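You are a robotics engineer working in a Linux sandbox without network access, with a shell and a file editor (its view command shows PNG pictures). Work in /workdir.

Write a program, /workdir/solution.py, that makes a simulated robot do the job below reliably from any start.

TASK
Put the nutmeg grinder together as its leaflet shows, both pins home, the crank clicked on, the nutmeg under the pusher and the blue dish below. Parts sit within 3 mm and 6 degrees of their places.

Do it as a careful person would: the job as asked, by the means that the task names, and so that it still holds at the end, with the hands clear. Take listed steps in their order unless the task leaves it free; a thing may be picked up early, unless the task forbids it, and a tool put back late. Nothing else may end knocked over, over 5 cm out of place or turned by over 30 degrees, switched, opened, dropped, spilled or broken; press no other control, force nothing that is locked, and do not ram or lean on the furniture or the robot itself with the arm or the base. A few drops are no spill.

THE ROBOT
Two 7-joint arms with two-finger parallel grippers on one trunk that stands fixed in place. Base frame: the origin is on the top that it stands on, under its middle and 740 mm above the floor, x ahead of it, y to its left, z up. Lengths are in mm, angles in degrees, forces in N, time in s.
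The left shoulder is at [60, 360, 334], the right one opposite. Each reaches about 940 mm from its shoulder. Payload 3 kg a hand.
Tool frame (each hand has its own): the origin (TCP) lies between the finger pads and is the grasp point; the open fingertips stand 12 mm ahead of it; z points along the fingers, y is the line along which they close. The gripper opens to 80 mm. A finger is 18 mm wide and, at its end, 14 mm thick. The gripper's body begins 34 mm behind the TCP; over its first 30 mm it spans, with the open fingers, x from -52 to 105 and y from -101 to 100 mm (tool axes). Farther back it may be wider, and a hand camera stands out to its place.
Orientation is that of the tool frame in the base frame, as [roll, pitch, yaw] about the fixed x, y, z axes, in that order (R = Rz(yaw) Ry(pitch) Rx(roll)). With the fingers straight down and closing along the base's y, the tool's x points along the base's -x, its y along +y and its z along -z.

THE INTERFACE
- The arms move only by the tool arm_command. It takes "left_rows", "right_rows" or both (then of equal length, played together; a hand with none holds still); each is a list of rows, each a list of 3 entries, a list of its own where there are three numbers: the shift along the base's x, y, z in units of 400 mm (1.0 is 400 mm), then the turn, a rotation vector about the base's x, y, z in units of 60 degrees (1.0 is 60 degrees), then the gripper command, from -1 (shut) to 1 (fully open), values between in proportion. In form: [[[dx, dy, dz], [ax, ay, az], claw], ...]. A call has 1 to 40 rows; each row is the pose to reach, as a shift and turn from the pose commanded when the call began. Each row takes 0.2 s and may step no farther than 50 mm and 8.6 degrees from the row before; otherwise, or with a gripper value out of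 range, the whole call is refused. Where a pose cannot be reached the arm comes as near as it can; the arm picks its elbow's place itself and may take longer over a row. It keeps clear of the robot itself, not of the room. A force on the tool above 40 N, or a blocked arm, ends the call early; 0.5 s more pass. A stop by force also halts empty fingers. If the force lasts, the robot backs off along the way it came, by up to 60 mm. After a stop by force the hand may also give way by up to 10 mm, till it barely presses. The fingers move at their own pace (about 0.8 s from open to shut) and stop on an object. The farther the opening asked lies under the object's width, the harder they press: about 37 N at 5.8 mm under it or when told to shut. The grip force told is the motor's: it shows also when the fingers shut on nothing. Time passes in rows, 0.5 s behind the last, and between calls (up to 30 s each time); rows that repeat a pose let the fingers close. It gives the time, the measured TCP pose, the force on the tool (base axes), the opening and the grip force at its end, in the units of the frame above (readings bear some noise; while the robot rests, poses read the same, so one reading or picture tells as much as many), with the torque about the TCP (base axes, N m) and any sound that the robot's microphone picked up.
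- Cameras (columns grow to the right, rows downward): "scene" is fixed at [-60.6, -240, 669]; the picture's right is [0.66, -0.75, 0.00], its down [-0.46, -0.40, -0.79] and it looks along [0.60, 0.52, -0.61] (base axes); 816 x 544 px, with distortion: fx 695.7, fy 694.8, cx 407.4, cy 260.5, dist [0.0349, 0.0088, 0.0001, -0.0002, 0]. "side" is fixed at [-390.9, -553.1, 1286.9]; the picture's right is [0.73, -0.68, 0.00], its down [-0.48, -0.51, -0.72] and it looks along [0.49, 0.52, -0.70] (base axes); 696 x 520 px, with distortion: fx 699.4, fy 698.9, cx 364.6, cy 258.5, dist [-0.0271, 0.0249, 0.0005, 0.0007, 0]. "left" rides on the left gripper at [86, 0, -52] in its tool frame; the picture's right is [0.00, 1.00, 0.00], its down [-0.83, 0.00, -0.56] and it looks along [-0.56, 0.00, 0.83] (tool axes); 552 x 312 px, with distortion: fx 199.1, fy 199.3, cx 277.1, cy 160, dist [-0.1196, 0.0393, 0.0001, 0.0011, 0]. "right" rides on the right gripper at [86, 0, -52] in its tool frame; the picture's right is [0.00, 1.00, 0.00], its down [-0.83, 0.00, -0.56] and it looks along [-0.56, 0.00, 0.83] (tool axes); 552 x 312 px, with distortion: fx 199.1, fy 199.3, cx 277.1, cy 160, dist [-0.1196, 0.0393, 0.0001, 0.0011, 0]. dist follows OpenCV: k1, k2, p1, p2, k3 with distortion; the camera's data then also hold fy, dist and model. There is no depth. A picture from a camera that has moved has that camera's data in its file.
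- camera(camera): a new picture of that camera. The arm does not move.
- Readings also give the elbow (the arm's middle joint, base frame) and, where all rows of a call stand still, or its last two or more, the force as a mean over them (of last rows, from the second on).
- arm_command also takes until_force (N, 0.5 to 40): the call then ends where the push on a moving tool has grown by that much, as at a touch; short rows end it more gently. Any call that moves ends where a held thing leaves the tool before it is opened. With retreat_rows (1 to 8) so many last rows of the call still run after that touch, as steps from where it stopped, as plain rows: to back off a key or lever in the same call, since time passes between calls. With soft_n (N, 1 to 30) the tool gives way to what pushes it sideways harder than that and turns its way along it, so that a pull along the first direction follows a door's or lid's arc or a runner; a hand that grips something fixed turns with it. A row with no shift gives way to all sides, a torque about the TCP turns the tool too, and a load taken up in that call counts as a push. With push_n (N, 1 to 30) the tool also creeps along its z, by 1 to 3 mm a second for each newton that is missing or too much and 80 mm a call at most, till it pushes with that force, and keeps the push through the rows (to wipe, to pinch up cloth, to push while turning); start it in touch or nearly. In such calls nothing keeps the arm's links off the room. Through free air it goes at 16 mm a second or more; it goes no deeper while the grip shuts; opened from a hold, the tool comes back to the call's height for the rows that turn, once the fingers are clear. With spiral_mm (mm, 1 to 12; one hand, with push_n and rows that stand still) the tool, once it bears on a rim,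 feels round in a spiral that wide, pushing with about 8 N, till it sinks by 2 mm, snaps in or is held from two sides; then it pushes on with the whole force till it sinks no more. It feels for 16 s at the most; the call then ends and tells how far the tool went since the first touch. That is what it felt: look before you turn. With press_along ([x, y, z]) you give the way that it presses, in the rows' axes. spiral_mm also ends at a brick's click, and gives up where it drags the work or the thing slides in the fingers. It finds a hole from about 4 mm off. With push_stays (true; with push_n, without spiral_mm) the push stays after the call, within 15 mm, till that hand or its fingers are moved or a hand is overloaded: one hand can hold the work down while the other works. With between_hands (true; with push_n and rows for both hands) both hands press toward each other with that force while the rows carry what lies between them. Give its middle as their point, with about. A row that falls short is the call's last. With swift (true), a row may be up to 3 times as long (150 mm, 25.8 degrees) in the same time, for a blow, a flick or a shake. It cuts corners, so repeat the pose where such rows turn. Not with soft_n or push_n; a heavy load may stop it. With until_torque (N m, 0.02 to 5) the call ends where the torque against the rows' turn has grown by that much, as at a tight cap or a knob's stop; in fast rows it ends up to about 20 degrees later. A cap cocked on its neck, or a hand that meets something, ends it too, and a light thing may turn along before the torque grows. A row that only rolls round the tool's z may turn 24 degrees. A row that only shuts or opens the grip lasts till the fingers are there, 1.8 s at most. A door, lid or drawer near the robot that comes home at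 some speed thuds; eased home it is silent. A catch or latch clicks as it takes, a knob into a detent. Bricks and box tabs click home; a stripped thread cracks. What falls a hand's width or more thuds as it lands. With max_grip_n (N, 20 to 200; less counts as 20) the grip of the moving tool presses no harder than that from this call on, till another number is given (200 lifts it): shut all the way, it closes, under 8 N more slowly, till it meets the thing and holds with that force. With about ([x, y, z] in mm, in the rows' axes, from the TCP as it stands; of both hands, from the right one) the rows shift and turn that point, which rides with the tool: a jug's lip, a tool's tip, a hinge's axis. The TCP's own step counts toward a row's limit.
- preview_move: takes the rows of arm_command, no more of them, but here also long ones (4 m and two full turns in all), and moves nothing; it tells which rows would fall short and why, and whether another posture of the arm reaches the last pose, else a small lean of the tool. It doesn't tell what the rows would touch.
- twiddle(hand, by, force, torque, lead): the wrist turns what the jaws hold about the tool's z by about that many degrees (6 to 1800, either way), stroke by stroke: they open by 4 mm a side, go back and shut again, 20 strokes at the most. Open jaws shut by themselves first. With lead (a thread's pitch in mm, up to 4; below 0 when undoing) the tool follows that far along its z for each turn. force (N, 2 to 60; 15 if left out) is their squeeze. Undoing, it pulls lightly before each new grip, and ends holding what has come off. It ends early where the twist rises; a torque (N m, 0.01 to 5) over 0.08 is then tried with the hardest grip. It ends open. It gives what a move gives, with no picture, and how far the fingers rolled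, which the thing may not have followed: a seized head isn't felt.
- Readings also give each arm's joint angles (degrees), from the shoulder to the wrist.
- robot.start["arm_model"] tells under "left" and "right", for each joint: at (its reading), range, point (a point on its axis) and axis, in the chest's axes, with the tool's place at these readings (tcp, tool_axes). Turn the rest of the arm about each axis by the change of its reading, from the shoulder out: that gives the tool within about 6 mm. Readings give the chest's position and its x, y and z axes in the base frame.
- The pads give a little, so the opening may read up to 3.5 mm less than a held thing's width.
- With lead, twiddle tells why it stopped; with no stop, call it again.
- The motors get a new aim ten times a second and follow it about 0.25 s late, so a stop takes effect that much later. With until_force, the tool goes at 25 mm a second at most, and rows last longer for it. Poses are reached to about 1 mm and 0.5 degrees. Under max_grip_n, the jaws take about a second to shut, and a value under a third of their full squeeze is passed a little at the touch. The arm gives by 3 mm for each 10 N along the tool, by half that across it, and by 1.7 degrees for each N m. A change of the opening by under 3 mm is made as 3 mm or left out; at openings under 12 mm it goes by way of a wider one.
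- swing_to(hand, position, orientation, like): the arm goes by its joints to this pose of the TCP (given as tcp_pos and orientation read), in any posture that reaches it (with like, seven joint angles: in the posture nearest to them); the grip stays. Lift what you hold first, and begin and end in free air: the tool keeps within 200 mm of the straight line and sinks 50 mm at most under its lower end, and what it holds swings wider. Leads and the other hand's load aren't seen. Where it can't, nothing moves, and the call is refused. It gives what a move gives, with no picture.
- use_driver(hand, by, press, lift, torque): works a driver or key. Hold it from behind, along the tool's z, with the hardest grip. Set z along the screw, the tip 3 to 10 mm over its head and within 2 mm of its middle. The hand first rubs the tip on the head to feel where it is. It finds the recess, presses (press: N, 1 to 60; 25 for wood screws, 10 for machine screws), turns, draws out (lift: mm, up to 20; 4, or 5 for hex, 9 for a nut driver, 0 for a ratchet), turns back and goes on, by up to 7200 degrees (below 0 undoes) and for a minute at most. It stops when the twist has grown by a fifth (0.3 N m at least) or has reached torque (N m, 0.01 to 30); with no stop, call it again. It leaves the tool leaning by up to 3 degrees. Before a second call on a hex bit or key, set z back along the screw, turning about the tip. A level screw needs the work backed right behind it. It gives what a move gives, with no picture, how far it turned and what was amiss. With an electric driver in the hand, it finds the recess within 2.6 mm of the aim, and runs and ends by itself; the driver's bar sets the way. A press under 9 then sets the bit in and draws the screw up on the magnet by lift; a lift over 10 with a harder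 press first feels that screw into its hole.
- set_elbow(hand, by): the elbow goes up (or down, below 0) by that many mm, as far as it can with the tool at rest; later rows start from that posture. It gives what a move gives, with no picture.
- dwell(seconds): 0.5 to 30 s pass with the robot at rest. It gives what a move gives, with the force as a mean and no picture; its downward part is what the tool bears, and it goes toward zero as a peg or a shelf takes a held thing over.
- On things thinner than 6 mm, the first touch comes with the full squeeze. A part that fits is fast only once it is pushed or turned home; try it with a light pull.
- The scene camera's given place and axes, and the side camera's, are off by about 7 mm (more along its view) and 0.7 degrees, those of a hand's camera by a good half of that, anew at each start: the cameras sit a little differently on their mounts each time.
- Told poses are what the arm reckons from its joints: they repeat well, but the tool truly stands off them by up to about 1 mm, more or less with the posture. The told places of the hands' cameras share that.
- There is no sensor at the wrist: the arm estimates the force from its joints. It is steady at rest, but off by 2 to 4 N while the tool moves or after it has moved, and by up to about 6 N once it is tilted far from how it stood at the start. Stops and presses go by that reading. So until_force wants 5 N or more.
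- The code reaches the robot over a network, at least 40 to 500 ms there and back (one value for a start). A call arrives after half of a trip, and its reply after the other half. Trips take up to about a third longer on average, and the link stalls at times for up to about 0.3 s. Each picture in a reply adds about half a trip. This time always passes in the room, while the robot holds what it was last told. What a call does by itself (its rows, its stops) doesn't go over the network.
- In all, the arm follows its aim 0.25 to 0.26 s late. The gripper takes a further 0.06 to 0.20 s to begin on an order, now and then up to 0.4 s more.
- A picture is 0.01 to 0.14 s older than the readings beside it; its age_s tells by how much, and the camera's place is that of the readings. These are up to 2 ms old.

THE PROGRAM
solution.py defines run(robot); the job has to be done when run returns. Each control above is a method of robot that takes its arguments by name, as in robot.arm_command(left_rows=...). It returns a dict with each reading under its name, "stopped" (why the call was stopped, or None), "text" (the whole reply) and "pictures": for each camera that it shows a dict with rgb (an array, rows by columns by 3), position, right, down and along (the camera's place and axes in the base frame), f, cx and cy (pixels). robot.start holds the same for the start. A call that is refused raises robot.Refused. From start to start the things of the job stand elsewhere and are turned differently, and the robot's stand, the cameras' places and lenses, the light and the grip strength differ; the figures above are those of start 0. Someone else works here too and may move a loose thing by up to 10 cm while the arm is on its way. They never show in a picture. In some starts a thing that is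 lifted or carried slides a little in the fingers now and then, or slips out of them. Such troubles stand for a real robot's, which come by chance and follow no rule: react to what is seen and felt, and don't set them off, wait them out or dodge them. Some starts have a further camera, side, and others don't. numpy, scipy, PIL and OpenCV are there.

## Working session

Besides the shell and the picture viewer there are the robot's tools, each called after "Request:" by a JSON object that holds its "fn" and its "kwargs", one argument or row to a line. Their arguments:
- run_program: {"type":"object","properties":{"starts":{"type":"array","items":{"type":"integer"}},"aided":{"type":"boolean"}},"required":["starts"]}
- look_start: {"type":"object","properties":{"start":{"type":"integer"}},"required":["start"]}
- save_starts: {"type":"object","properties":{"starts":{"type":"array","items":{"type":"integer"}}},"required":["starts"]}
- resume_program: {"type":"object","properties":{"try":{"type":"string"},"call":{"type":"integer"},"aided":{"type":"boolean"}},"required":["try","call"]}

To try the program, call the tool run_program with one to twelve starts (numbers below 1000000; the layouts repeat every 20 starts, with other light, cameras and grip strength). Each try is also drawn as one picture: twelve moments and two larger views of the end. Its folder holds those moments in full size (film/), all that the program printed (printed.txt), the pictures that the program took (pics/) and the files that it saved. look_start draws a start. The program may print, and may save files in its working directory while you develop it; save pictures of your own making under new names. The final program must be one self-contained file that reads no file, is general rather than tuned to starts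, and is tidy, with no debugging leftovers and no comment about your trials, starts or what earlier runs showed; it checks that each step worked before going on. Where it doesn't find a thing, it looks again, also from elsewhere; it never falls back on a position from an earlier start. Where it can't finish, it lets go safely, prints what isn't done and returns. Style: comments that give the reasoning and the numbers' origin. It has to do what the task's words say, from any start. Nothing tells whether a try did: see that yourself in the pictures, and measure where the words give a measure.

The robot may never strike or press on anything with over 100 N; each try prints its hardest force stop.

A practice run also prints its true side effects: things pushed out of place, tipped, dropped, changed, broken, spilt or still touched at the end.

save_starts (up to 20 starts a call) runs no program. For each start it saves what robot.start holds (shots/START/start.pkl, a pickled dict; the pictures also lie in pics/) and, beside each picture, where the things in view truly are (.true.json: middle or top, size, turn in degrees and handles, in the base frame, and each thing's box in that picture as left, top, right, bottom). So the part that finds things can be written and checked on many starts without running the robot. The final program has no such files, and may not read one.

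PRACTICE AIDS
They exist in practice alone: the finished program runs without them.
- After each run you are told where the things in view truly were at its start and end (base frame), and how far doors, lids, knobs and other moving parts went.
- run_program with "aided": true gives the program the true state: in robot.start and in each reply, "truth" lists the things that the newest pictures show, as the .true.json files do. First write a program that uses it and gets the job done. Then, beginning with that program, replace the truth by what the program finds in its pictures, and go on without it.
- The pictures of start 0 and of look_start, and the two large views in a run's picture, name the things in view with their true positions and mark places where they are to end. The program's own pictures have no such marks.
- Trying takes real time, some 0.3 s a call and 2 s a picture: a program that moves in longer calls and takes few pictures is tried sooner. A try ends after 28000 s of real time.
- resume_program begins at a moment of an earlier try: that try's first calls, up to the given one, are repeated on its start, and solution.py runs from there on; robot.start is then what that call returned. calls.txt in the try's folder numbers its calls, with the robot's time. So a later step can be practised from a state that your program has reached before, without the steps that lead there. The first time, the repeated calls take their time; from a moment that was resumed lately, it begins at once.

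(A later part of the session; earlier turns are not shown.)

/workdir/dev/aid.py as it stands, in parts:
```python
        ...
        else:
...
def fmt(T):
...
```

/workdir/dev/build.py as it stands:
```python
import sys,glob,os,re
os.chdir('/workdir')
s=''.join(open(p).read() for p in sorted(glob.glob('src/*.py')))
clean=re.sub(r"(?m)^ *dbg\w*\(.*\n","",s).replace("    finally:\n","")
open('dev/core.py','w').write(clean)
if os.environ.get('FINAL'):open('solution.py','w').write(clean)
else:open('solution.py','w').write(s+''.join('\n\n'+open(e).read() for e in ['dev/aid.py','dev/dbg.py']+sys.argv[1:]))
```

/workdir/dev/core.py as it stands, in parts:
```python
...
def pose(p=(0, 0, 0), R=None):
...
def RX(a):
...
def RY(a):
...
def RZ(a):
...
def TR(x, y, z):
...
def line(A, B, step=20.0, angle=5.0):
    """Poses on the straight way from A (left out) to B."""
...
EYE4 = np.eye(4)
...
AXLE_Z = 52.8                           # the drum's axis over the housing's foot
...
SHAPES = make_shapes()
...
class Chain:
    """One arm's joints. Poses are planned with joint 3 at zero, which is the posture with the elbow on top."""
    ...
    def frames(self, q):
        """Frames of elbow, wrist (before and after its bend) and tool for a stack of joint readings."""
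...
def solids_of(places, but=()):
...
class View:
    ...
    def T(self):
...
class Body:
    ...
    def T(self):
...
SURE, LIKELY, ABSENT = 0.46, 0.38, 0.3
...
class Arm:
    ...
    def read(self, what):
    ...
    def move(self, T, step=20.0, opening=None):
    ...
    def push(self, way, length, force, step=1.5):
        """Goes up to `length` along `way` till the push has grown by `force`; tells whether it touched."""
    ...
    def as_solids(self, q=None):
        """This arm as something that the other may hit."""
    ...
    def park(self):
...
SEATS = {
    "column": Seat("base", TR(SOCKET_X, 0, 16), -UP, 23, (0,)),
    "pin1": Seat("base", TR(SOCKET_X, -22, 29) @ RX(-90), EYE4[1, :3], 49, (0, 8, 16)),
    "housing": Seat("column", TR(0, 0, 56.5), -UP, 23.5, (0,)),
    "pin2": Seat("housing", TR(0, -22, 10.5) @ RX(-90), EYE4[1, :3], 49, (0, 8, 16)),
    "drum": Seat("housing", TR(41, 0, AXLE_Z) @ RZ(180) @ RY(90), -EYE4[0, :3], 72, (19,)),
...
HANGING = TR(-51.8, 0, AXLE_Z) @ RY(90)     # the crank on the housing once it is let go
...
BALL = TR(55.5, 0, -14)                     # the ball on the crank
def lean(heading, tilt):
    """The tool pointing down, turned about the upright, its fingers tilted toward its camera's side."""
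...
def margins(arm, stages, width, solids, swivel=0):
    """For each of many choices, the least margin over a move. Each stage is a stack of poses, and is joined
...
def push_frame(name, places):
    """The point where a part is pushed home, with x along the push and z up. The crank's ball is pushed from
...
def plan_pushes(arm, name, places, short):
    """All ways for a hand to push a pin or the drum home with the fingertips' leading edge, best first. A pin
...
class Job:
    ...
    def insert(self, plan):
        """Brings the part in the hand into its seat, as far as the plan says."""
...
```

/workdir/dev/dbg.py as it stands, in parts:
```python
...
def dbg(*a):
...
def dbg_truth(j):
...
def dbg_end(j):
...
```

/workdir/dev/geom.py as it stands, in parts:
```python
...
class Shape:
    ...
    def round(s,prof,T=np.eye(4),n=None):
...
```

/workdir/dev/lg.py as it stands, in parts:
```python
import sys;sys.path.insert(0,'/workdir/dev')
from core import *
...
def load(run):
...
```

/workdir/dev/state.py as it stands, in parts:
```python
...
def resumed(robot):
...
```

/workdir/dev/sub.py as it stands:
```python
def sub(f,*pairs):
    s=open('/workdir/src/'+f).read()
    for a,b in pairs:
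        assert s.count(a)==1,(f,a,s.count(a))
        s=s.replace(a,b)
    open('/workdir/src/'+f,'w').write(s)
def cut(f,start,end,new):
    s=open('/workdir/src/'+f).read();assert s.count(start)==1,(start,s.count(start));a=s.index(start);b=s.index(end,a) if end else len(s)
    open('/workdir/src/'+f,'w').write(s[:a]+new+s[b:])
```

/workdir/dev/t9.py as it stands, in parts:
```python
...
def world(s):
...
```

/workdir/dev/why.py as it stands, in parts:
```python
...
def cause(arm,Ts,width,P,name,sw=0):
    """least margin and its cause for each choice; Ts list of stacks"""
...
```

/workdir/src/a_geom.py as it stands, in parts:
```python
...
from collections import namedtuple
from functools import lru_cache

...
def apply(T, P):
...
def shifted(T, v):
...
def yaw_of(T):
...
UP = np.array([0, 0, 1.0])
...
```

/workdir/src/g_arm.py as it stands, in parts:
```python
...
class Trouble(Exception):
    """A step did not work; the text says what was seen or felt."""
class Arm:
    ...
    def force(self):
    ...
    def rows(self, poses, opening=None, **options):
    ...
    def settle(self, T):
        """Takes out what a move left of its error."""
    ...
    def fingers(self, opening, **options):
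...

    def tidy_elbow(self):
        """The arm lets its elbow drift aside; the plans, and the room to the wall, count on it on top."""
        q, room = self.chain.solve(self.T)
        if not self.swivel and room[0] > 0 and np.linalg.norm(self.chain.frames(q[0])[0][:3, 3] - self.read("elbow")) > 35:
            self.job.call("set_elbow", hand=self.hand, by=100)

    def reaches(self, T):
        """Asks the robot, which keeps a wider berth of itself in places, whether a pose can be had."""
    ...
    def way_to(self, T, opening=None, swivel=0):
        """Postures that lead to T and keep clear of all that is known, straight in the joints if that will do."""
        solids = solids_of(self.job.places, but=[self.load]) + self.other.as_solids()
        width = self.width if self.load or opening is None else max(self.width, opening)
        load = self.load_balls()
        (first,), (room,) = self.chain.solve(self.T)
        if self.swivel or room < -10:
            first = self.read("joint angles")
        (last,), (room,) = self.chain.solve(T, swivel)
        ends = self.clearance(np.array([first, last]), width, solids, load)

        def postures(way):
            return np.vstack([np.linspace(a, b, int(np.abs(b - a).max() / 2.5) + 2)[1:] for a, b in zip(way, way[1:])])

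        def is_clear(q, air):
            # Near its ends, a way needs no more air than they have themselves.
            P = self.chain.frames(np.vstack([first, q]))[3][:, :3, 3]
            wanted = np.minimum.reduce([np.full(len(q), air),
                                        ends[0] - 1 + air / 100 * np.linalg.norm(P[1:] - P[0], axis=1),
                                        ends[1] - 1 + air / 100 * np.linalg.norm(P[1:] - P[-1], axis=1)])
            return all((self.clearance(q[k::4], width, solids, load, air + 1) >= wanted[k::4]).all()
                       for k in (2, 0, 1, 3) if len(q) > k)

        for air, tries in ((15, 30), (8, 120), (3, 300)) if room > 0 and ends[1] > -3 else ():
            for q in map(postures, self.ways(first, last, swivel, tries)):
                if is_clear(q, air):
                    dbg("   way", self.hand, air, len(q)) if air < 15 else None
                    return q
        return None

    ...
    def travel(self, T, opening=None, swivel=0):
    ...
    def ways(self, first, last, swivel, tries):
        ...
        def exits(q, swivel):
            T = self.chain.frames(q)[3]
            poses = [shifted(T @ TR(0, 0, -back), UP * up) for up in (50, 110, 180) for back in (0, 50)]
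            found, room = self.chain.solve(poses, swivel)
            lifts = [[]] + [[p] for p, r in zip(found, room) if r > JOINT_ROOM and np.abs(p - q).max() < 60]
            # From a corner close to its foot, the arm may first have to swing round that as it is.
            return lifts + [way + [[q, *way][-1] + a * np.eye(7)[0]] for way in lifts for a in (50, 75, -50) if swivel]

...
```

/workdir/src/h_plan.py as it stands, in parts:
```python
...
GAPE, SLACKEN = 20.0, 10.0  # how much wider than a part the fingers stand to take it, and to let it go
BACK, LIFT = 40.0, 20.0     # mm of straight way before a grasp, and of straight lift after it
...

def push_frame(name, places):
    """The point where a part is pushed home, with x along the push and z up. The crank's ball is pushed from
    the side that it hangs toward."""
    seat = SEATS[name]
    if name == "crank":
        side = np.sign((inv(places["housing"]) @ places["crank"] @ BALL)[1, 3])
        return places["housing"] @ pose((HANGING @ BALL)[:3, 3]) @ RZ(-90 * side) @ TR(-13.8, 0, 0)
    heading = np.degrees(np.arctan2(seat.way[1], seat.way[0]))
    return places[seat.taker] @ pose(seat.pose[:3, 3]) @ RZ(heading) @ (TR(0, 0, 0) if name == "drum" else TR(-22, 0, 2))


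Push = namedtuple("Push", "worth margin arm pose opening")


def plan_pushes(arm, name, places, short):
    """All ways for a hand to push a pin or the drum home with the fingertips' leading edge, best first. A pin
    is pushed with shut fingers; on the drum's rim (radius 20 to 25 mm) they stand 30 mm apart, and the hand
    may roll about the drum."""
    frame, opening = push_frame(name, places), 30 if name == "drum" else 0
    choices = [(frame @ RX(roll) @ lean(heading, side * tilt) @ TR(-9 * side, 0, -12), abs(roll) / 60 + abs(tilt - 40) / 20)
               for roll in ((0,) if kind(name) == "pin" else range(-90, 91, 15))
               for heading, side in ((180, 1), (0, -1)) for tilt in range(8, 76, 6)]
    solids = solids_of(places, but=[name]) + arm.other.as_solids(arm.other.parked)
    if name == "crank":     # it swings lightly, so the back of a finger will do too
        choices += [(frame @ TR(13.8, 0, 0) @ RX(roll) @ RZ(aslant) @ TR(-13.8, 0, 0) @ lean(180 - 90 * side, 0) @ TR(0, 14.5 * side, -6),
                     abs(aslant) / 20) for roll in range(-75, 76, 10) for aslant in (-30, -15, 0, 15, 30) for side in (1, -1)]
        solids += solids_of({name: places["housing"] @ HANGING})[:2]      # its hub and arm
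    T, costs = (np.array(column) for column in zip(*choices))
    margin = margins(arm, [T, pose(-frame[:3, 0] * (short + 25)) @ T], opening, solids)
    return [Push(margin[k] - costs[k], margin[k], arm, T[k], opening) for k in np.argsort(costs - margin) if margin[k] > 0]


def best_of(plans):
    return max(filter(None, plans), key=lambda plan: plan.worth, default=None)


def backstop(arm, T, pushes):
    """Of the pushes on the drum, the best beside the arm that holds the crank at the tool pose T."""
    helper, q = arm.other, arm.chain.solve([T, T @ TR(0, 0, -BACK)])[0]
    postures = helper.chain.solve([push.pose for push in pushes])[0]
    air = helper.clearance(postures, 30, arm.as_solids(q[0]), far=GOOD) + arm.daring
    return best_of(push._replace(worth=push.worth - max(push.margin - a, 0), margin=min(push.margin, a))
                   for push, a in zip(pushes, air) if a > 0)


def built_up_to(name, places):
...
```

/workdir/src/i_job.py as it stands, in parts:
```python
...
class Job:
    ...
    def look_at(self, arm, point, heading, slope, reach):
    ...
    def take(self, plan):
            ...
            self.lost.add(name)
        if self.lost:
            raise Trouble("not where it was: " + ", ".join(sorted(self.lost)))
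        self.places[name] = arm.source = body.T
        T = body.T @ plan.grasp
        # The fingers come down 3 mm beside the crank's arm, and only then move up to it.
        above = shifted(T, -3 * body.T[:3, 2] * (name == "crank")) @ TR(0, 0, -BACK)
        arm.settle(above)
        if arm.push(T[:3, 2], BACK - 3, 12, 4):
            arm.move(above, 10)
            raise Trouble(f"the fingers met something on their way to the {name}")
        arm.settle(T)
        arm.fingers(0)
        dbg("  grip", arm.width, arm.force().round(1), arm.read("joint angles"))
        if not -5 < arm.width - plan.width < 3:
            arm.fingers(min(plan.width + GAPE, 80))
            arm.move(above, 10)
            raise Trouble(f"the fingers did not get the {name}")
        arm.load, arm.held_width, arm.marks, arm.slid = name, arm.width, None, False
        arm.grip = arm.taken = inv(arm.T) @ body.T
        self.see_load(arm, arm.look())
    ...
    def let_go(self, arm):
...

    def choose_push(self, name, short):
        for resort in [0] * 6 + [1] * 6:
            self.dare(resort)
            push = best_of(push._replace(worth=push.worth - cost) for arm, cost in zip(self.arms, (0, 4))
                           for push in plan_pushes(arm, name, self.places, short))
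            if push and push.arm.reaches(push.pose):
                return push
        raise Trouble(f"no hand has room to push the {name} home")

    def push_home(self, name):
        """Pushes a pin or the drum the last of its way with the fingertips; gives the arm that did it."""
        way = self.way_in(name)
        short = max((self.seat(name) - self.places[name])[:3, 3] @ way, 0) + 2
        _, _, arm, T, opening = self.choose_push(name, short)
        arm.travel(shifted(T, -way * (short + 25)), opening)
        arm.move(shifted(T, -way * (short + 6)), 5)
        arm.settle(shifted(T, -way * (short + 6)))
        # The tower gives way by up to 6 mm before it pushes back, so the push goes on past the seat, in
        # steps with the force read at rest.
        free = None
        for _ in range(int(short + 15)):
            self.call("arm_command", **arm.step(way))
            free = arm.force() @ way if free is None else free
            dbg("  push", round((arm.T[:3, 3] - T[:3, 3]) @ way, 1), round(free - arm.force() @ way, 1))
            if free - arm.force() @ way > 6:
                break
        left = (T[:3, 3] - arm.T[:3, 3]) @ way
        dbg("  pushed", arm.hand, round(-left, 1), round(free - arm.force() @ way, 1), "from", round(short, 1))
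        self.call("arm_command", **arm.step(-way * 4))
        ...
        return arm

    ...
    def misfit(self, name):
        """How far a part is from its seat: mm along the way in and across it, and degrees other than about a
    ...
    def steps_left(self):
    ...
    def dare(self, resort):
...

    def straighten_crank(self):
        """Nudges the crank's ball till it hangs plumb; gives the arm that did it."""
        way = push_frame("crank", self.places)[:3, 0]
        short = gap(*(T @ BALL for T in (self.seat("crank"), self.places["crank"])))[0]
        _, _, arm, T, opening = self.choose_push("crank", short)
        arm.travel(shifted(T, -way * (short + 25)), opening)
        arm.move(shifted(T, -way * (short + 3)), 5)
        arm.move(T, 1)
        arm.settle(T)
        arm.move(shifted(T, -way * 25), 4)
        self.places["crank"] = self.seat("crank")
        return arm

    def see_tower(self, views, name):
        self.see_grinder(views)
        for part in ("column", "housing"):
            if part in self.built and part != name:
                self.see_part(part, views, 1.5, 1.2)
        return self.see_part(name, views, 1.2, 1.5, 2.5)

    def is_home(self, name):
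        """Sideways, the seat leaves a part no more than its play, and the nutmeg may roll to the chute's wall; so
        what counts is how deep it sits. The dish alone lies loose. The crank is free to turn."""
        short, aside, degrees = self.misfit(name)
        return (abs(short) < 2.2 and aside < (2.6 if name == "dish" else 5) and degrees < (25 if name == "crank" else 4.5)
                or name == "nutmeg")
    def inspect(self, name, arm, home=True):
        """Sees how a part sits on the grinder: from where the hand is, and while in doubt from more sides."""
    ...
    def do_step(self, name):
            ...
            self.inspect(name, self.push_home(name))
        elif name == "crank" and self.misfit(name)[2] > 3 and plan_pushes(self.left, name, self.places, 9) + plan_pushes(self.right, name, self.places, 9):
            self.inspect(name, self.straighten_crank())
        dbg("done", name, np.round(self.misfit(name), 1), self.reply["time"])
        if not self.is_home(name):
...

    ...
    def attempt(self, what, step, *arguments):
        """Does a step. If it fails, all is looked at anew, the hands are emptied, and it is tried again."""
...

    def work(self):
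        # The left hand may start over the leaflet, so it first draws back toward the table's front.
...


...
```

```bash
cd /workdir; python3 - <<'E'
import sys; sys.path.insert(0,'/workdir/dev')
from sub import *
sub('g_arm.py',
("for up in (50, 110, 180) for back in (0, 50)]","for up in ((15, 30, 45, 90) if swivel else (50, 110, 180))\n                     for back in (0, 50)]"),
("((15, 30), (8, 120), (3, 300))","((15, 30), (8, 120), (3, 300), (1, 0))"))
E
python3 dev/build.py; cd dev; export OMP_NUM_THREADS=1 OPENBLAS_NUM_THREADS=1; python3 t35.py | tail -n +9 | cut -c1-90 | awk 'NR<3||/back/||NR%2'
```

```text
112 0.3806278705596924
[[  -1.  -22.   -3.  114.   10.   47.   74.  606.  390.  629.   40.]
 [   5.  -22.   -8.  118.   19.   41.   59.  615.  381.  612.   40.]
 [  16.  -22.  -18.  125.   38.   30.   29.  628.  377.  568.   40.]
 [  28.  -22.  -28.  132.   56.   19.   -1.  630.  388.  501.   40.]
 [  40.  -21.  -38.  139.   74.    8.  -30.  610.  402.  407.   40.]
 [  51.  -21.  -49.  147.   92.   -3.  -60.  554.  409.  299.   40.]
 [  63.  -21.  -59.  154.  110.  -14.  -89.  457.  406.  200.   40.]
 [  75.  -21.  -69.  161.  128.  -25. -119.  326.  394.  137.   40.]
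 [  63.  -21.  -73.  164.  136.  -30. -132.  249.  446.  126.   17.]
 [  34.  -21.  -73.  164.  136.  -30. -132.  185.  526.  126.    9.]
back 92
 [  35.  -21.  -75.  165.  135.  -29. -130.  178.  531.  121.    8.]
 [  64.  -21.  -75.  165.  135.  -29. -130.  246.  452.  121.   10.]
 [  93.  -21.  -75.  165.  135.  -29. -130.  267.  350.  121.   17.]
 [  97.  -18.  -67.  163.  120.  -23. -134.  332.  298.  133.   15.]
 [  76.  -12.  -50.  160.   90.  -12. -141.  442.  282.  173.   34.]
 [  56.   -6.  -33.  157.   60.   -0. -149.  494.  252.  187.   40.]
 [  36.    0.  -17.  154.   30.   11. -157.  498.  235.  157.   40.]
 [  15.    6.   -0.  151.    0.   22. -165.  472.  248.  108.   29.]]
```

```bash
cd /workdir; python3 - <<'E'
import sys; sys.path.insert(0,'/workdir/dev')
from sub import *
cut('i_job.py','    def work(self):',None,'''    def review(self):
        """Later steps may have disturbed earlier ones, so the finished grinder is looked at from three sides. Gives the
        parts in doubt. Column and housing are right if their pins are home, and the pusher hides the nutmeg."""
        middle, front = apply(self.places["housing"], [0, 0, 30]), yaw_of(self.places["base"])
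        views = [view for heading in (140, 90, 50) for view in self.look_at(self.left, middle, front + heading, 30, 190)]
        doubts = []
        for name in ("pin1", "pin2", "drum", "crank", "chute", "pusher", "dish"):
            score = self.see_tower(views, name)
            dbg("  review", name, round(score, 2), np.round(self.misfit(name), 1))
            if score < ABSENT or not self.is_home(name):
                doubts.append(name)
        return doubts

    def work(self):
        # The left hand may start over the leaflet, so it first draws back toward the table's front.
        self.right.park()
        self.left.move(shifted(self.left.T, [0, -60, max(0, 310 - self.left.T[2, 3])]))
        self.attempt("looking", self.find_everything)
        dbg_truth(self)
        self.attempt("making room", self.make_room)
        for name in SEATS:
            self.attempt(name, self.do_step, name)
        for name in self.attempt("last look", self.review):
            self.attempt(name, self.do_step, name)

    def clear_hands(self):
        """Leaves both hands empty and away from the work, whatever has gone before."""
        def lower(arm):
            arm.push(-UP, arm.T[2, 3], 8)
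            self.let_go(arm)

        for arm in self.arms:
            for step in (self.put_back, self.put_back, lower):
                if arm.load:
                    with suppress(Trouble, self.robot.Refused):
                        step(arm)
        for arm in self.arms * 2:
            with suppress(Trouble, self.robot.Refused):
                arm.park()


def run(robot):
    job = Job(robot)
    try:
        job.work()
    except (Trouble, robot.Refused) as trouble:
        print(f"Not finished: {trouble}. Still to be put in: {', '.join(job.steps_left()) or 'nothing'}.")
    job.clear_hands()
    dbg_end(job)
''')
sub('a_geom.py',("from functools import","from contextlib import suppress\nfrom functools import"))
s=open('dev/dbg.py').read()
if '_run=run' not in s:
    open('dev/dbg.py','a').write('''
_run=run;_J=[];_init=Job.__init__
def _init2(self,robot):_init(self,robot);_J.append(self)
Job.__init__=_init2
def run(robot):
    try:_run(robot)
    except Exception:dbg_end(_J[0]);raise
''')
E
sed -i 's/.replace("    finally:\\n","")//' dev/build.py; python3 dev/build.py; cat dev/build.py | head -5
```

```text
import sys,glob,os,re
os.chdir('/workdir')
s=''.join(open(p).read() for p in sorted(glob.glob('src/*.py')))
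clean=re.sub(r"(?m)^ *dbg\w*\(.*\n","",s)
open('dev/core.py','w').write(clean)
```

Request:
{"fn": "run_program", "kwargs": {
  "starts": [18,13,10,5],
  "aided": true
}}

```text
start 18: the program ran to its end; ended at 1833 s after 1070 calls; force stops 0; side effects: none; picture: runs/051_start18/film.png
truly, at the start (base frame, mm): iron grinder base middle [346.0, 347.0, 20.0], turned 81.0 degrees; square column middle [215.0, 260.0, 40.0], turned 153.0 degrees; lock pin middle [407.0, 148.0, 19.0], turned -2.0 degrees; grinder housing middle [159.0, 521.0, 47.0], turned -39.0 degrees; lock pin middle [457.0, 146.0, 19.0], turned -2.0 degrees; grating drum middle [532.0, 158.0, 39.0], turned -162.0 degrees; feed chute middle [517.0, 374.0, 21.0], turned 159.0 degrees; round nutmeg middle [540.0, 319.0, 11.0], turned -42.0 degrees; wooden pusher middle [458.0, 330.0, 30.0], turned -71.0 degrees; blue catch dish middle [619.0, 404.0, 12.0], turned 125.0 degrees; red grinder crank middle [301.0, 149.0, 14.0], turned -84.0 degrees; grinder leaflet middle [438.0, 581.0, 133.0], turned 0.0 degrees; drum rest middle [472.0, 160.0, 11.0], turned -2.0 degrees
truly, at the end (base frame, mm): iron grinder base middle [339.0, 350.0, 20.0], turned 15.0 degrees; square column middle [307.0, 341.0, 56.0], turned 15.0 degrees; lock pin middle [309.0, 332.0, 29.0], turned 14.0 degrees; grinder housing middle [305.0, 340.0, 119.0], turned 15.0 degrees; lock pin middle [310.0, 332.0, 83.0], turned 15.0 degrees; grating drum middle [305.0, 340.0, 124.0], turned 105.0 degrees; feed chute middle [307.0, 340.0, 175.0], turned -166.0 degrees; round nutmeg middle [310.0, 337.0, 157.0], turned 4.0 degrees; wooden pusher middle [306.0, 341.0, 197.0], turned -76.0 degrees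; blue catch dish middle [372.0, 358.0, 23.0], turned 141.0 degrees; red grinder crank middle [254.0, 333.0, 97.0], turned -74.0 degrees
looking: the base has moved between the pictures
making room: the fingers met something on their way to the housing
making room: the fingers met something on their way to the housing
making room: the fingers met something on their way to the housing
making room: the fingers met something on their way to the housing
making room: the fingers met something on their way to the housing
drum: it sits 6.6 mm short, 0.4 mm aside and 0.5 degrees askew

start 13: the program ran to its end; ended at 1007 s after 665 calls; force stops 0; side effects: none; picture: runs/051_start13/film.png
truly, at the start (base frame, mm): iron grinder base middle [368.0, 352.0, 20.0], turned -175.0 degrees; square column middle [213.0, 293.0, 40.0], turned -115.0 degrees; lock pin middle [455.0, 176.0, 19.0], turned 0.0 degrees; grinder housing middle [220.0, 414.0, 47.0], turned -70.0 degrees; lock pin middle [505.0, 176.0, 19.0], turned 0.0 degrees; grating drum middle [579.0, 191.0, 39.0], turned -159.0 degrees; feed chute middle [515.0, 426.0, 21.0], turned -99.0 degrees; round nutmeg middle [295.0, 242.0, 11.0], turned -39.0 degrees; wooden pusher middle [575.0, 328.0, 30.0], turned 77.0 degrees; blue catch dish middle [629.0, 414.0, 12.0], turned 113.0 degrees; red grinder crank middle [226.0, 173.0, 14.0], turned -96.0 degrees; grinder leaflet middle [441.0, 576.0, 133.0], turned 2.0 degrees; drum rest middle [519.0, 191.0, 11.0], turned 0.0 degrees
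truly, at the end (base frame, mm): iron grinder base middle [388.0, 352.0, 20.0], turned 2.0 degrees; square column middle [354.0, 350.0, 56.0], turned -178.0 degrees; lock pin middle [355.0, 341.0, 29.0], turned 2.0 degrees; grinder housing middle [352.0, 350.0, 119.0], turned 4.0 degrees; lock pin middle [355.0, 341.0, 83.0], turned 5.0 degrees; grating drum middle [352.0, 350.0, 124.0], turned 94.0 degrees; feed chute middle [354.0, 350.0, 175.0], turned -176.0 degrees; round nutmeg middle [354.0, 354.0, 157.0], turned 21.0 degrees; wooden pusher middle [354.0, 350.0, 197.0], turned 94.0 degrees; blue catch dish middle [420.0, 353.0, 23.0], turned 145.0 degrees; red grinder crank middle [300.0, 353.0, 97.0], turned -85.0 degrees
chute: not where it was: base
nutmeg: the right arm did not get where it was sent (out of reach)

start 10: the program ran to its end; ended at 872 s after 601 calls; force stops 0; side effects: none; picture: runs/051_start10/film.png
truly, at the start (base frame, mm): iron grinder base middle [446.0, 387.0, 20.0], turned -10.0 degrees; square column middle [312.0, 348.0, 40.0], turned -148.0 degrees; lock pin middle [412.0, 190.0, 19.0], turned 5.0 degrees; grinder housing middle [166.0, 239.0, 47.0], turned 161.0 degrees; lock pin middle [462.0, 195.0, 19.0], turned 5.0 degrees; grating drum middle [535.0, 216.0, 39.0], turned -155.0 degrees; feed chute middle [661.0, 178.0, 21.0], turned 41.0 degrees; round nutmeg middle [613.0, 416.0, 11.0], turned 113.0 degrees; wooden pusher middle [600.0, 321.0, 30.0], turned 149.0 degrees; blue catch dish middle [699.0, 388.0, 12.0], turned -42.0 degrees; red grinder crank middle [294.0, 205.0, 14.0], turned -73.0 degrees; grinder leaflet middle [438.0, 566.0, 133.0], turned 0.0 degrees; drum rest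 middle [476.0, 210.0, 11.0], turned 5.0 degrees
truly, at the end (base frame, mm): iron grinder base middle [446.0, 387.0, 20.0], turned -10.0 degrees; square column middle [412.0, 393.0, 56.0], turned 170.0 degrees; lock pin middle [410.0, 384.0, 29.0], turned -10.0 degrees; grinder housing middle [411.0, 393.0, 119.0], turned -10.0 degrees; lock pin middle [411.0, 384.0, 83.0], turned -10.0 degrees; grating drum middle [411.0, 393.0, 124.0], turned 80.0 degrees; feed chute middle [413.0, 392.0, 175.0], turned -10.0 degrees; round nutmeg middle [414.0, 393.0, 157.0], turned 72.0 degrees; wooden pusher middle [412.0, 392.0, 198.0], turned 80.0 degrees; blue catch dish middle [479.0, 381.0, 23.0], turned -142.0 degrees; red grinder crank middle [361.0, 405.0, 96.0], turned -99.0 degrees

start 5: the program ran to its end; ended at 1215 s after 807 calls; force stops 0; side effects: none; picture: runs/051_start5/film.png
truly, at the start (base frame, mm): iron grinder base middle [465.0, 355.0, 20.0], turned 2.0 degrees; square column middle [209.0, 343.0, 40.0], turned 177.0 degrees; lock pin middle [382.0, 156.0, 19.0], turned -2.0 degrees; grinder housing middle [313.0, 404.0, 47.0], turned -64.0 degrees; lock pin middle [432.0, 155.0, 19.0], turned -2.0 degrees; grating drum middle [507.0, 167.0, 39.0], turned -161.0 degrees; feed chute middle [325.0, 322.0, 21.0], turned 75.0 degrees; round nutmeg middle [532.0, 270.0, 11.0], turned 108.0 degrees; wooden pusher middle [588.0, 416.0, 30.0], turned -3.0 degrees; blue catch dish middle [625.0, 311.0, 12.0], turned -129.0 degrees; red grinder crank middle [246.0, 227.0, 14.0], turned -91.0 degrees; grinder leaflet middle [398.0, 576.0, 133.0], turned 2.0 degrees; drum rest middle [447.0, 169.0, 11.0], turned -2.0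 degrees
truly, at the end (base frame, mm): iron grinder base middle [440.0, 375.0, 20.0], turned 17.0 degrees; square column middle [408.0, 365.0, 56.0], turned 17.0 degrees; lock pin middle [411.0, 356.0, 29.0], turned 16.0 degrees; grinder housing middle [407.0, 364.0, 119.0], turned 17.0 degrees; lock pin middle [411.0, 356.0, 83.0], turned 17.0 degrees; grating drum middle [406.0, 364.0, 124.0], turned 107.0 degrees; feed chute middle [409.0, 365.0, 175.0], turned -74.0 degrees; round nutmeg middle [408.0, 369.0, 157.0], turned 62.0 degrees; wooden pusher middle [409.0, 364.0, 197.0], turned -74.0 degrees; blue catch dish middle [471.0, 384.0, 23.0], turned -84.0 degrees; red grinder crank middle [357.0, 350.0, 96.0], turned -60.0 degrees
looking: the base has moved between the pictures
pin1: the pin1 has slid in the fingers
dish: the dish slipped out of the fingers
```

```bash
cd /workdir; cp -r src bak/src_051; grep -v "swing\|\[look\|truth-mine\|^cal\|still" runs/051_start18/dbg.txt | sed -n '/take housing/,/take column/p' | cut -c1-260 | head -50; dev/d.sh 51_18 | grep -A3 "take drum\|take crank\|done dish" | cut -c1-700
```

```text
take housing left 1.0 0 [171.0, 535.3, 71.0] [180.0, -0.0, -129.7] -> [474.8, 417.0, 71.0] [180.0, 0.0, 135.0]
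   way left 3 112
  before [ 0.5  0.5  0.  -0.  -0.   0.5] 0.65 320
TROUBLE making room the fingers met something on their way to the housing 169
   way left 3 82
take base right 8.0 0 [305.8, 310.5, 32.0] [180.0, 0.0, -90.6] -> [307.2, 341.2, 32.0] [180.0, 0.0, -75.0]
  before [ 1.2  1.3 -0.   0.   0.  -0. ] 0.63 459
  grip 44.0 [-1.8 -0.8  1.7] [ 61.3  53.6  10.6  83.  -12.1  44.5 -13.1]
  load base [ 0.1 -0.1 -0.1 -0.1 -0.2  0.1] 0.54 383 44.0
  stayed 0.91 360 
  load base [ 0.  -0.2  0.4  0.  -0.3 -0. ] 0.49 384 44.0
  down [339.7, 349.5, -0.1] [0.1, -0.3, 15.1] [  1.1   1.2 -13.2]
  stands [-0.3  0.8 -0.   0.   0.   0. ] 0.63
   # 225 left hand would fall short: row 7 (row 7: joint 4 at its end (1 is at the shoulder); short by 66.0 mm and 5.0 degrees; another posture of the arm reaches the last pose)
take housing left 1.0 0 [171.1, 535.4, 71.0] [180.0, -0.0, -129.7] -> [548.0, 268.0, 71.0] [-180.0, 0.0, -90.0]
   way left 3 111
  before [ 0.3  0.2 -0.  -0.   0.   0.5] 0.64 320
TROUBLE making room the fingers met something on their way to the housing 251
   way left 3 86
   # 282 left hand would fall short: row 6, 7 (row 6: joint 4 at its end (1 is at the shoulder); short by 11.0 mm and 2.0 degrees; another posture of the arm reaches the last pose)
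take housing left 1.0 0 [171.0, 535.6, 71.0] [180.0, -0.0, -129.7] -> [441.0, 428.0, 71.0] [180.0, 0.0, -0.0]
   way left 3 83
  before [-0.  -0.  -0.  -0.   0.   0.4] 0.63 320
TROUBLE making room the fingers met something on their way to the housing 303
   way left 3 83
   # 334 left hand would fall short: row 6, 7 (row 6: joint 4 at its end (1 is at the shoulder); short by 20.0 mm and 4.0 degrees; another posture of the arm reaches the last pose)
take housing left 1.0 0 [171.2, 535.3, 71.0] [180.0, -0.0, -129.6] -> [480.0, 431.0, 71.0] [180.0, 0.0, 180.0]
   way left 3 80
  before [ 0.1  0.2 -0.   0.  -0.   0.4] 0.64 320
TROUBLE making room the fingers met something on their way to the housing 355
   way left 3 86
   # 387 left hand would fall short: row 6, 7 (row 6: joint 4 at its end (1 is at the shoulder); short by 15.0 mm and 2.0 degrees; another posture of the arm reaches the last pose)
take housing left 1.0 0 [170.9, 535.4, 71.0] [180.0, -0.0, -129.6] -> [441.0, 428.0, 71.0] [180.0, 0.0, -0.0]
   way left 3 83
  before [ 0.6  0.3 -0.  -0.  -0.   0.7] 0.64 320
TROUBLE making room the fingers met something on their way to the housing 408
   way left 3 83
   # 438 left hand would fall short: row 6, 7 (row 6: joint 4 at its end (1 is at the shoulder); short by 20.0 mm and 4.0 degrees; another posture of the arm reaches the last pose)
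take housing left 1.0 0 [171.0, 535.5, 71.0] [180.0, -0.0, -129.7] -> [441.0, 428.0, 71.0] [180.0, 0.0, -0.0]
   way left 3 79
  before [ 0.2  0.2  0.  -0.   0.   0.4] 0.65 320
  grip 53.8 [ 1.4 -0.6 -0.2] [  65.5  -15.2 -106.   166.9  120.6  -16.9 -112.5]
  load housing [ 0.3  0.3 -0.2  0.  -0.  -0.1] 0.53 307 53.8
  stayed 0.96 243 
  load housing [ 0.1  0.3 -0.1  0.1  0.  -0. ] 0.53 307 53.8
   way left 8 84
  down [460.5, 430.0, 0.3] [-0.0, 0.0, 90.2] [3.1 0.2 0.5]
  stands [-0.6 -0.4  0.   0.  -0.   0.2] 0.62
take column right 8.0 0 [483.6, 289.9, 70.0] [-180.0, -10.0, 135.3] -> [305.8, 340.4, 86.0] [-180.0, -10.0, -74.9]
take housing left 7.5 0 [459.4, 429.6, 86.0] [-180.0, -30.0, -89.8] -> [307.0, 341.3, 158.5] [179.7, -30.3, -165.1]
take drum left 8.0 19 | peck 0 False -0.1 | seen drum 0.69 [18.5  0.2  0.3] 1278.2 | pushed left 7.7 5.9 from 20.5 | seen drum 0.66 [6.9 0.1 0.5] 1337.5 | seen drum 0.66 [6.6 0.4 0.5] 1342.8
done drum [6.6 0.4 0.5] 1342.8
TROUBLE drum it sits 6.6 mm short, 0.4 mm aside and 0.5 degrees askew 767 | seen drum 0.65 [6.3 0.5 0.8] 1370.2 | pushed left 7.1 5.3 from 8.3 | seen drum 0.65 [1.  0.3 0.3] 1414.0
done drum [1.  0.3 0.3] 1414.0
take crank right 4.6 0 | peck 0 True 11.9 | peck 1 False 0.2 |  # 868 heard: snap | click 10.6 | seen crank 0.51 [ 0.2  0.5 15.2] 1522.7
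done crank [ 0.2  0.5 15.2] 1522.7
take chute left 8.0 0 | peck 0 True 12.5 | corner None [-0.1 -0.5 -5.   0.1  0.1  0.1] | peck 1 True 1.3 | seen chute 0.66 [2.1 0.2 1.1] 1591.3
done chute [2.1 0.2 1.1] 1591.3
--
done dish [-0.2  0.6  0.4] 1790.8 | review pin1 0.47 [1.4 0.9 2. ] | review pin2 0.49 [0.3 0.8 1.8] | review drum 0.7 [0.9 0.5 0.7] | review crank 0.63 [-0.2  0.7 13.9] | review chute 0.8 [1.6 0.5 0.4] | review pusher 0.0 [0.2 1.1 2.1] | review dish 0.6 [-1.3  1.1  0.7] | seen pusher 0.0 [0.2 1.1 2.1] 1809.6 | seen pusher 0.62 [-1.3  1.9  3. ] 1820.9
done pusher [-1.3  1.9  3. ] 1820.9
cpu 221
```

```bash
cd /workdir; sed -n '164,170p' runs/051_start18/calls.txt | cut -c1-100; python3 - <<'E'
import pickle,numpy as np,sys
sys.path.insert(0,'dev')
from core import *
S=pickle.load(open('runs/051_start18/states.pkl','rb'));ch=Chain(pickle.load(open('shots/18/start.pkl','rb')),'left')
for n in list(range(165,171))+[249,250,251,301,302,303]:
    q=S[n]['q'][0];print(n,q.round(),ch.frames(q)[3][:3,3].round(1),ch.frames(q)[1][:3,3].round())
E
```

```text
164 362.9 s swing_to
165 363.2 s camera
166 364.6 s arm_command
167 365.7 s arm_command
168 367.1 s arm_command
169 368.1 s arm_command
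170 369.6 s arm_command
165 [  37.  -19.  -80.  165.  133.  -26. -128.] [170.7 535.7 111.2] [259. 534. 318.]
166 [  37.  -19.  -80.  165.  134.  -26. -128.] [171.7 535.9 111.1] [260. 535. 318.]
167 [  37.  -19.  -80.  165.  134.  -26. -128.] [171.7 536.2 111.1] [260. 535. 318.]
168 [  41.  -18.  -83.  165.  133.  -24. -127.] [172.1 536.7 104.9] [260. 532. 312.]
169 [  37.  -19.  -80.  165.  133.  -26. -128.] [171.1 536.4 111.2] [260. 534. 318.]
170 [  38.  -19.  -80.  165.  133.  -26. -128.] [171.  536.2 111. ] [260. 534. 318.]
249 [  38.  -18.  -80.  165.  134.  -26. -128.] [170.8 535.4 110.7] [260. 532. 317.]
250 [  44.  -17.  -86.  164.  132.  -24. -126.] [173.5 538.1 102.4] [262. 532. 309.]
251 [  38.  -19.  -81.  165.  133.  -26. -128.] [170.6 536.1 110.3] [259. 535. 317.]
301 [  37.  -20.  -80.  165.  132.  -27. -127.] [171.  535.6 111. ] [259. 532. 318.]
302 [  46.  -18.  -89.  165.  130.  -23. -124.] [172.5 537.3  96.8] [260. 529. 304.]
303 [  37.  -20.  -79.  165.  132.  -27. -126.] [169.8 535.1 111.3] [258. 531. 318.]
```

```bash
cd /workdir; cat > dev/t37.py <<'E'
import pickle,numpy as np,sys,glob
from core import *
for d in sorted(glob.glob('/workdir/runs/04[2-7]_*')+glob.glob('/workdir/runs/05*')):
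    try:S=pickle.load(open(d+'/states.pkl','rb'))
    except Exception:continue
    rel=None;seq=[]
    for n in sorted(S):
        j=S[n]['job'];P=j['places']
        if 'housing' not in P:continue
        b=(inv(P['housing'])@P['crank']@BALL)[:3,3]-[0,0,AXLE_Z];a=round(np.degrees(np.arctan2(b[1],-b[2])))
        if 'crank' not in j['built']:
            for A in S[n]['arms']:
                if A['load']=='crank':rel=(a,A['hand'][0])
        elif not seq or seq[-1]!=a:seq.append(a)
    if rel:print(d[-11:],rel,seq,P['housing'][:2,3].round(),round(yaw_of(P['housing'])))
E
cd dev; python3 t37.py
```

```text
/042_start0 (110, 'r') [0, 1] [404. 353.] -1
/042_start1 (130, 'r') [0, 1] [401. 438.] -2
/042_start3 (150, 'r') [0, 13, 0, 1] [364. 491.] 4
/042_start6 (111, 'r') [0, 1] [388. 333.] -3
045_start11 (110, 'r') [0, -5, 0, 1] [337. 259.] -25
045_start12 (110, 'r') [0, -7, 0] [413. 381.] -2
045_start14 (110, 'r') [0, -3, 0] [442. 374.] -1
/045_start4 (110, 'r') [0, -5, 0, 1] [365. 315.] -5
/045_start9 (90, 'r') [0, -7, 0] [397. 298.] 4
046_start13 (150, 'r') [0, 14] [352. 349.] 1
046_start15 (111, 'r') [0, -5, 0] [372. 350.] -1
046_start16 (110, 'r') [0, -1] [361. 338.] -1
046_start17 (90, 'r') [0, -8, 0, 1] [401. 275.] 0
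046_start19 (130, 'r') [0, -5, 0] [434. 412.] -1
/046_start2 (91, 'r') [0, -5, 0] [352. 327.] -1
/046_start7 (110, 'r') [0, -4, 0] [394. 381.] -11
/047_start8 (150, 'r') [0, 14, 0] [412. 476.] -6
051_start10 (131, 'r') [0, 18, 7] [412. 391.] -11
051_start13 (149, 'r') [0, 12, 13] [354. 350.] 4
051_start18 (150, 'r') [0, 15, 13] [307. 340.] 15
/051_start5 (110, 'r') [0, -8, 0, 1, 2] [409. 365.] 17
```

```bash
cd /workdir/dev; export OMP_NUM_THREADS=1 OPENBLAS_NUM_THREADS=1; cat > t38.py <<'E'
from why import *
import glob
for d in ('051_start13','051_start18','051_start10','045_start11','046_start2','047_start8','046_start16'):
    S=pickle.load(open('/workdir/runs/'+d+'/states.pkl','rb'));n=min(n for n in S if 'crank' in S[n]['job']['built']);P0=S[n+3]['job']['places']
    P,L,R=world(int(d.split('start')[1]));P.clear();P.update(P0);o=[]
    for ang in (14,-14):
        P['crank']=P['housing']@HANGING@RZ(ang);side=np.sign((inv(P['housing'])@P['crank']@BALL)[1,3]);frame=push_frame('crank',P)
        for a in (L,R):
            pp=plan_pushes(a,'crank',P,14);o.append(f'{a.hand[0]}{side:+.0f}:{len(pp)}')
            so=solids_of(P,but=['crank'])+a.other.as_solids(a.other.parked)+solids_of({'crank':P['housing']@HANGING})[:2]
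            for name,off,op in (('back',14.5,0),('pad',-40,80)):
                ch=[(frame@TR(13.8,0,0)@RZ(asl)@RX(roll)@TR(-13.8,0,0)@lean(180-90*s,0)@TR(0,off*s,-6),asl,roll) for roll in range(-75,76,10) for asl in range(-60,61,15) for s in (1,-1)]
                T=np.array([c[0] for c in ch]);m=margins(a,[T,pose(-frame[:3,0]*24)@T],op,so);ok=[(abs(c[1]),c[2]) for c,x in zip(ch,m) if x>0]
                if side>0:o.append(f'{name} {len(ok)} {min(ok) if ok else ""}')
    print(d,P['housing'][:2,3].round(),*o)
E
python3 t38.py
```

```text
051_start13 [355. 350.] l+1:0 back 0  pad 0  r+1:0 back 0  pad 0  l-1:21 r-1:4
051_start18 [307. 341.] l+1:0 back 0  pad 0  r+1:0 back 0  pad 0  l-1:29 r-1:5
051_start10 [413. 393.] l+1:0 back 0  pad 0  r+1:0 back 0  pad 2 (30, 65) l-1:25 r-1:8
045_start11 [336. 259.] l+1:0 back 0  pad 0  r+1:0 back 0  pad 0  l-1:20 r-1:8
046_start2 [351. 326.] l+1:0 back 0  pad 0  r+1:0 back 0  pad 0  l-1:26 r-1:5
047_start8 [412. 477.] l+1:0 back 0  pad 6 (15, 45) r+1:0 back 0  pad 0  l-1:23 r-1:13
046_start16 [361. 339.] l+1:0 back 0  pad 0  r+1:0 back 0  pad 0  l-1:22 r-1:6
```

```bash
cd /workdir/dev; export OMP_NUM_THREADS=1 OPENBLAS_NUM_THREADS=1; cat > t39.py <<'E'
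from why import *
for d in ('051_start13','051_start18','051_start10'):
    S=pickle.load(open('/workdir/runs/'+d+'/states.pkl','rb'));n=min(n for n in S if 'crank' in S[n]['job']['built']);P0=S[n+3]['job']['places']
    P,L,R=world(int(d.split('start')[1]));P.clear();P.update(P0)
    P['crank']=P['housing']@HANGING@RZ(14);frame=push_frame('crank',P);Q=dict(P);Q['crank']=P['housing']@HANGING
    SH=SHAPES['crank'].solids;SHAPES['crank'].solids=SH[:2]
    for a in (L,R):
        fams={'edge':[(frame@RX(roll)@lean(h,s*t)@TR(-9*s,0,-12),0,(roll,h,t)) for roll in range(-90,91,15) for h,s in((180,1),(0,-1)) for t in range(-22,76,6)]}
        for name,off,op in (('back',14.5,0),('pad',-30,60)):
            fams[name]=[(frame@TR(13.8,0,0)@RZ(asl)@RX(roll)@RY(p)@TR(-13.8,0,0)@lean(180-90*s,0)@TR(0,off*s,-8),op,(asl,roll,p,s)) for roll in range(-75,76,10) for asl in range(-75,76,15) for p in (-30,0,30) for s in (1,-1)]
        for name,ch in fams.items():
            T=np.array([c[0] for c in ch]);c=cause(a,[T,pose(-frame[:3,0]*24)@T],ch[0][1],Q,'x');o=sorted(range(len(T)),key=lambda j:-c[j][0])[:3]
            print(d[-2:],a.hand[0],name,[(ch[j][2],f'{c[j][0]:.0f} {c[j][1]}') for j in o])
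    SHAPES['crank'].solids=SH
E
python3 t39.py
```

```text
13 l edge [((0, 180, 38), '-3 H-crank'), ((0, 180, 32), '-3 H-housing'), ((15, 180, 32), '-5 q4')]
13 l back [((30, 55, 30, -1), '-5 q4'), ((30, 55, 30, 1), '-5 q4'), ((75, 75, 0, -1), '-6 H-pin2')]
13 l pad [((15, 75, 30, -1), '3 F-housing'), ((15, 65, 30, -1), '-0 q4'), ((-30, 15, 30, 1), '-7 q4')]
13 r edge [((30, 0, -22), '-18 L-other'), ((30, 180, -22), '-18 L-other'), ((30, 0, -16), '-23 L-other')]
13 r back [((0, 15, 30, 1), '-8 H-crank'), ((15, 25, 30, 1), '-10 qx'), ((30, 35, 30, 1), '-10 qx')]
13 r pad [((15, 25, 0, 1), '-8 H-crank'), ((0, 45, 30, 1), '-9 H-ped'), ((0, 45, 30, -1), '-9 H-ped')]
18 l edge [((-15, 0, 38), '-7 q4'), ((-15, 0, 44), '-8 H-ped'), ((-15, 180, 44), '-8 H-housing')]
18 l back [((45, 75, 30, -1), '-10 H-ped'), ((-15, 5, -30, 1), '-11 H-ped'), ((45, 65, 30, -1), '-12 H-ped')]
18 l pad [((15, 55, 30, -1), '-9 H-housing'), ((0, 45, 30, 1), '-9 H-ped'), ((0, 45, 30, -1), '-9 H-ped')]
18 r edge [((15, 180, -22), '-29 H-housing'), ((15, 0, -22), '-29 H-housing'), ((15, 180, -16), '-31 H-ped')]
18 r back [((15, 25, 30, 1), '-17 H-ped'), ((60, 75, 30, -1), '-20 H-pin2'), ((45, 45, 30, 1), '-21 H-ped')]
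18 r pad [((0, 35, 30, 1), '-7 H-crank'), ((-30, 5, 30, -1), '-9 H-crank'), ((0, 15, 30, 1), '-12 H-crank')]
10 l edge [((-15, 180, 20), '-13 H-crank'), ((0, 180, 20), '-13 H-housing'), ((30, 180, 8), '-14 H-housing')]
10 l back [((30, 75, 30, -1), '-0 q4'), ((60, 75, 0, -1), '-1 q4'), ((30, 45, 30, -1), '-3 q4')]
10 l pad [((15, 75, 30, -1), '-1 q4'), ((15, 65, 30, -1), '-4 qx'), ((-15, 25, 0, 1), '-7 qx')]
10 r edge [((60, 180, -22), '-4 H-leaflet'), ((45, 180, -22), '-9 L-other'), ((45, 0, -22), '-13 H-leaflet')]
10 r back [((15, 55, 30, -1), '7 H-crank'), ((15, 65, 30, -1), '2 H-ped'), ((15, 45, 30, -1), '0 H-housing')]
10 r pad [((0, 65, 30, -1), '8 H-crank'), ((30, 65, 0, -1), '7 H-leaflet'), ((60, 55, -30, -1), '5 H-leaflet')]
```

```bash
cd /workdir; python3 - <<'E'
import sys; sys.path.insert(0,'/workdir/dev')
from sub import *
cut('h_plan.py','def push_frame(name, places):','def best_of','''Push = namedtuple("Push", "worth margin arm pose opening")


def ranked(arm, poses, costs, margin, opening):
    return [Push(margin[k] - costs[k], margin[k], arm, poses[k], opening) for k in np.argsort(costs - margin) if margin[k] > 0]


def plan_pushes(arm, name, places, short):
    """All ways for a hand to push a pin or the drum home with the fingertips' leading edge, best first. A pin
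    is pushed with shut fingers, 2 mm over its axis; on the drum's rim (radius 20 to 25 mm) they stand 30 mm
    apart, and the hand may roll about the drum."""
    seat, opening = SEATS[name], 30 if name == "drum" else 0
    frame = (places[seat.taker] @ pose(seat.pose[:3, 3]) @ RZ(np.degrees(np.arctan2(seat.way[1], seat.way[0])))
             @ (EYE4 if name == "drum" else TR(-22, 0, 2)))
    choices = [(frame @ RX(roll) @ lean(heading, side * tilt) @ TR(-9 * side, 0, -12), abs(roll) / 60 + abs(tilt - 40) / 20)
               for roll in (range(-90, 91, 15) if name == "drum" else (0,))
               for heading, side in ((180, 1), (0, -1)) for tilt in range(8, 76, 6)]
    T, costs = (np.array(column) for column in zip(*choices))
    solids = solids_of(places, but=[name]) + arm.other.as_solids(arm.other.parked)
    return ranked(arm, T, costs, margins(arm, [T, pose(-frame[:3, 0] * (short + 25)) @ T], opening, solids), opening)


def plan_turns(arm, places, spin):
    """All ways for a hand to take the drum's rim (50.5 mm across) and turn it by the motion `spin`, best first."""
    middle = places["housing"] @ TR(43, 0, AXLE_Z)
    choices = [(middle @ RX(roll) @ lean(heading, side * tilt), abs(roll) / 60 + abs(tilt - 35) / 20)
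               for roll in range(-60, 61, 10) for heading, side in ((0, -1), (180, 1)) for tilt in range(15, 66, 5)]
    T, costs = (np.array(column) for column in zip(*choices))
    solids = solids_of(places, but=["drum"]) + arm.other.as_solids(arm.other.parked)
    stages = [S @ back for S in (T, spin @ T) for back in (EYE4, TR(0, 0, -BACK))]
    return ranked(arm, T, costs, margins(arm, stages, 50.5 + GAPE, solids), 50.5 + GAPE)


''')
cut('i_job.py','    def choose_push(self, name, short):','    def push_home','''    def choose(self, planner):
        """The best of the hand poses that a planner gives for either arm, or None."""
        for resort in [0] * 6 + [1] * 6:
            self.dare(resort)
            push = best_of(push._replace(worth=push.worth - cost) for arm, cost in zip(self.arms, (0, 4)) for push in planner(arm))
            if push and push.arm.reaches(push.pose):
                return push
        return None

''')
sub('i_job.py',("""        _, _, arm, T, opening = self.choose_push(name, short)
        arm.travel(shifted(T, -way * (short + 25)), opening)
        arm.move(shifted(T, -way * (short + 6)), 5)
""","""        push = self.choose(lambda arm: plan_pushes(arm, name, self.places, short))
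        if not push:
            raise Trouble(f"no hand has room to push the {name} home")
        arm, T = push.arm, push.pose
        arm.travel(shifted(T, -way * (short + 25)), push.opening)
        arm.move(shifted(T, -way * (short + 6)), 5)
"""),
("""        elif name == "crank" and self.misfit(name)[2] > 3 and plan_pushes(self.left, name, self.places, 9) + plan_pushes(self.right, name, self.places, 9):
            self.inspect(name, self.straighten_crank())
""","""        elif name == "crank":
            self.straighten_crank()
"""),
("""        if arm.push(T[:3, 2], BACK - 3, 12, 4):
            arm.move(above, 10)
            raise Trouble(f"the fingers met something on their way to the {name}")
        arm.settle(T)
""","""        if not arm.reach_in(T):
            arm.move(above, 10)
            raise Trouble(f"the fingers met something on their way to the {name}")
"""))
cut('i_job.py','    def straighten_crank(self):','    def see_tower','''    def straighten_crank(self):
        """Friction stops the crank's swing up to 18 degrees from plumb. The drum, whose rim is easier to get at,
        turns it the rest of the way."""
        for _ in range(3):
            axle = self.places["housing"] @ TR(0, 0, AXLE_Z)
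            _, y, z = (inv(axle) @ self.places["crank"] @ BALL)[:3, 3]
            angle = np.degrees(np.arctan2(y, -z))
            spin = axle @ RX(-angle) @ inv(axle)
            push = abs(angle) > 2.5 and self.choose(lambda arm: plan_turns(arm, self.places, spin))
            dbg("  plumb", round(angle, 1), push and (push.arm.hand, round(push.margin, 1), fmt(push.pose)))
            if not push:
                return
            arm = push.arm
            arm.travel(push.pose @ TR(0, 0, -BACK), push.opening)
            arm.settle(push.pose @ TR(0, 0, -BACK))
            if arm.reach_in(push.pose):
                arm.fingers(0)
                dbg("  rim", arm.width, arm.force().round(1))
                arm.rows(line(arm.T, spin @ arm.T, angle=2) + [spin @ arm.T])
                arm.fingers(push.opening)
                self.places["crank"] = self.seat("crank")
            arm.move(arm.T @ TR(0, 0, -BACK), 8)
            self.inspect("crank", arm)

''')
sub('g_arm.py',("    def tidy_elbow(self):",'''    def reach_in(self, T):
        """Feels its way along the fingers to T; tells whether it got there. In some postures the force reading
        jumps while the arm moves, so only a second stop at the same place counts."""
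        left = (T - self.T)[:3, 3] @ T[:3, 2]
        while left > 4 and self.push(T[:3, 2], left - 3, 12, 4):
            before, left = left, (T - self.T)[:3, 3] @ T[:3, 2]
            dbg("   stop", round(left, 1), self.force().round(1))
            if before - left < 1.5:
                return False
        self.settle(T)
        return True

    def tidy_elbow(self):'''))
E
grep -n "seen crank\|done crank" -B6 runs/051_start13/dbg.txt | grep "look\|seen\|done" | head
```

```text
448:  seen crank 0.49 [ 0.3  1.4 13.1] 647.9
449:done crank [ 0.3  1.4 13.1] 647.9
```

```bash
cd /workdir; sed -n '425,449p' runs/051_start13/dbg.txt | grep look; grep -n " 64[5-9]\.[0-9] s" runs/051_start13/calls.txt
```

```text
  [look 66 call 408 t 648]
406:406 646.6 s arm_command
407:407 647.9 s set_elbow
408:408 647.9 s camera
```

```bash
cd /workdir; python3 dev/res.py 51_13 408; cat > dev/e.py <<'E'
def run(robot):
    j=resumed(robot)
    for a in j.arms:a.swivel=0;a.swivels=(0,)
    j.straighten_crank()
    dbg_end(j)
E
python3 dev/build.py dev/state.py dev/e.py
```

```text
(no output)
```

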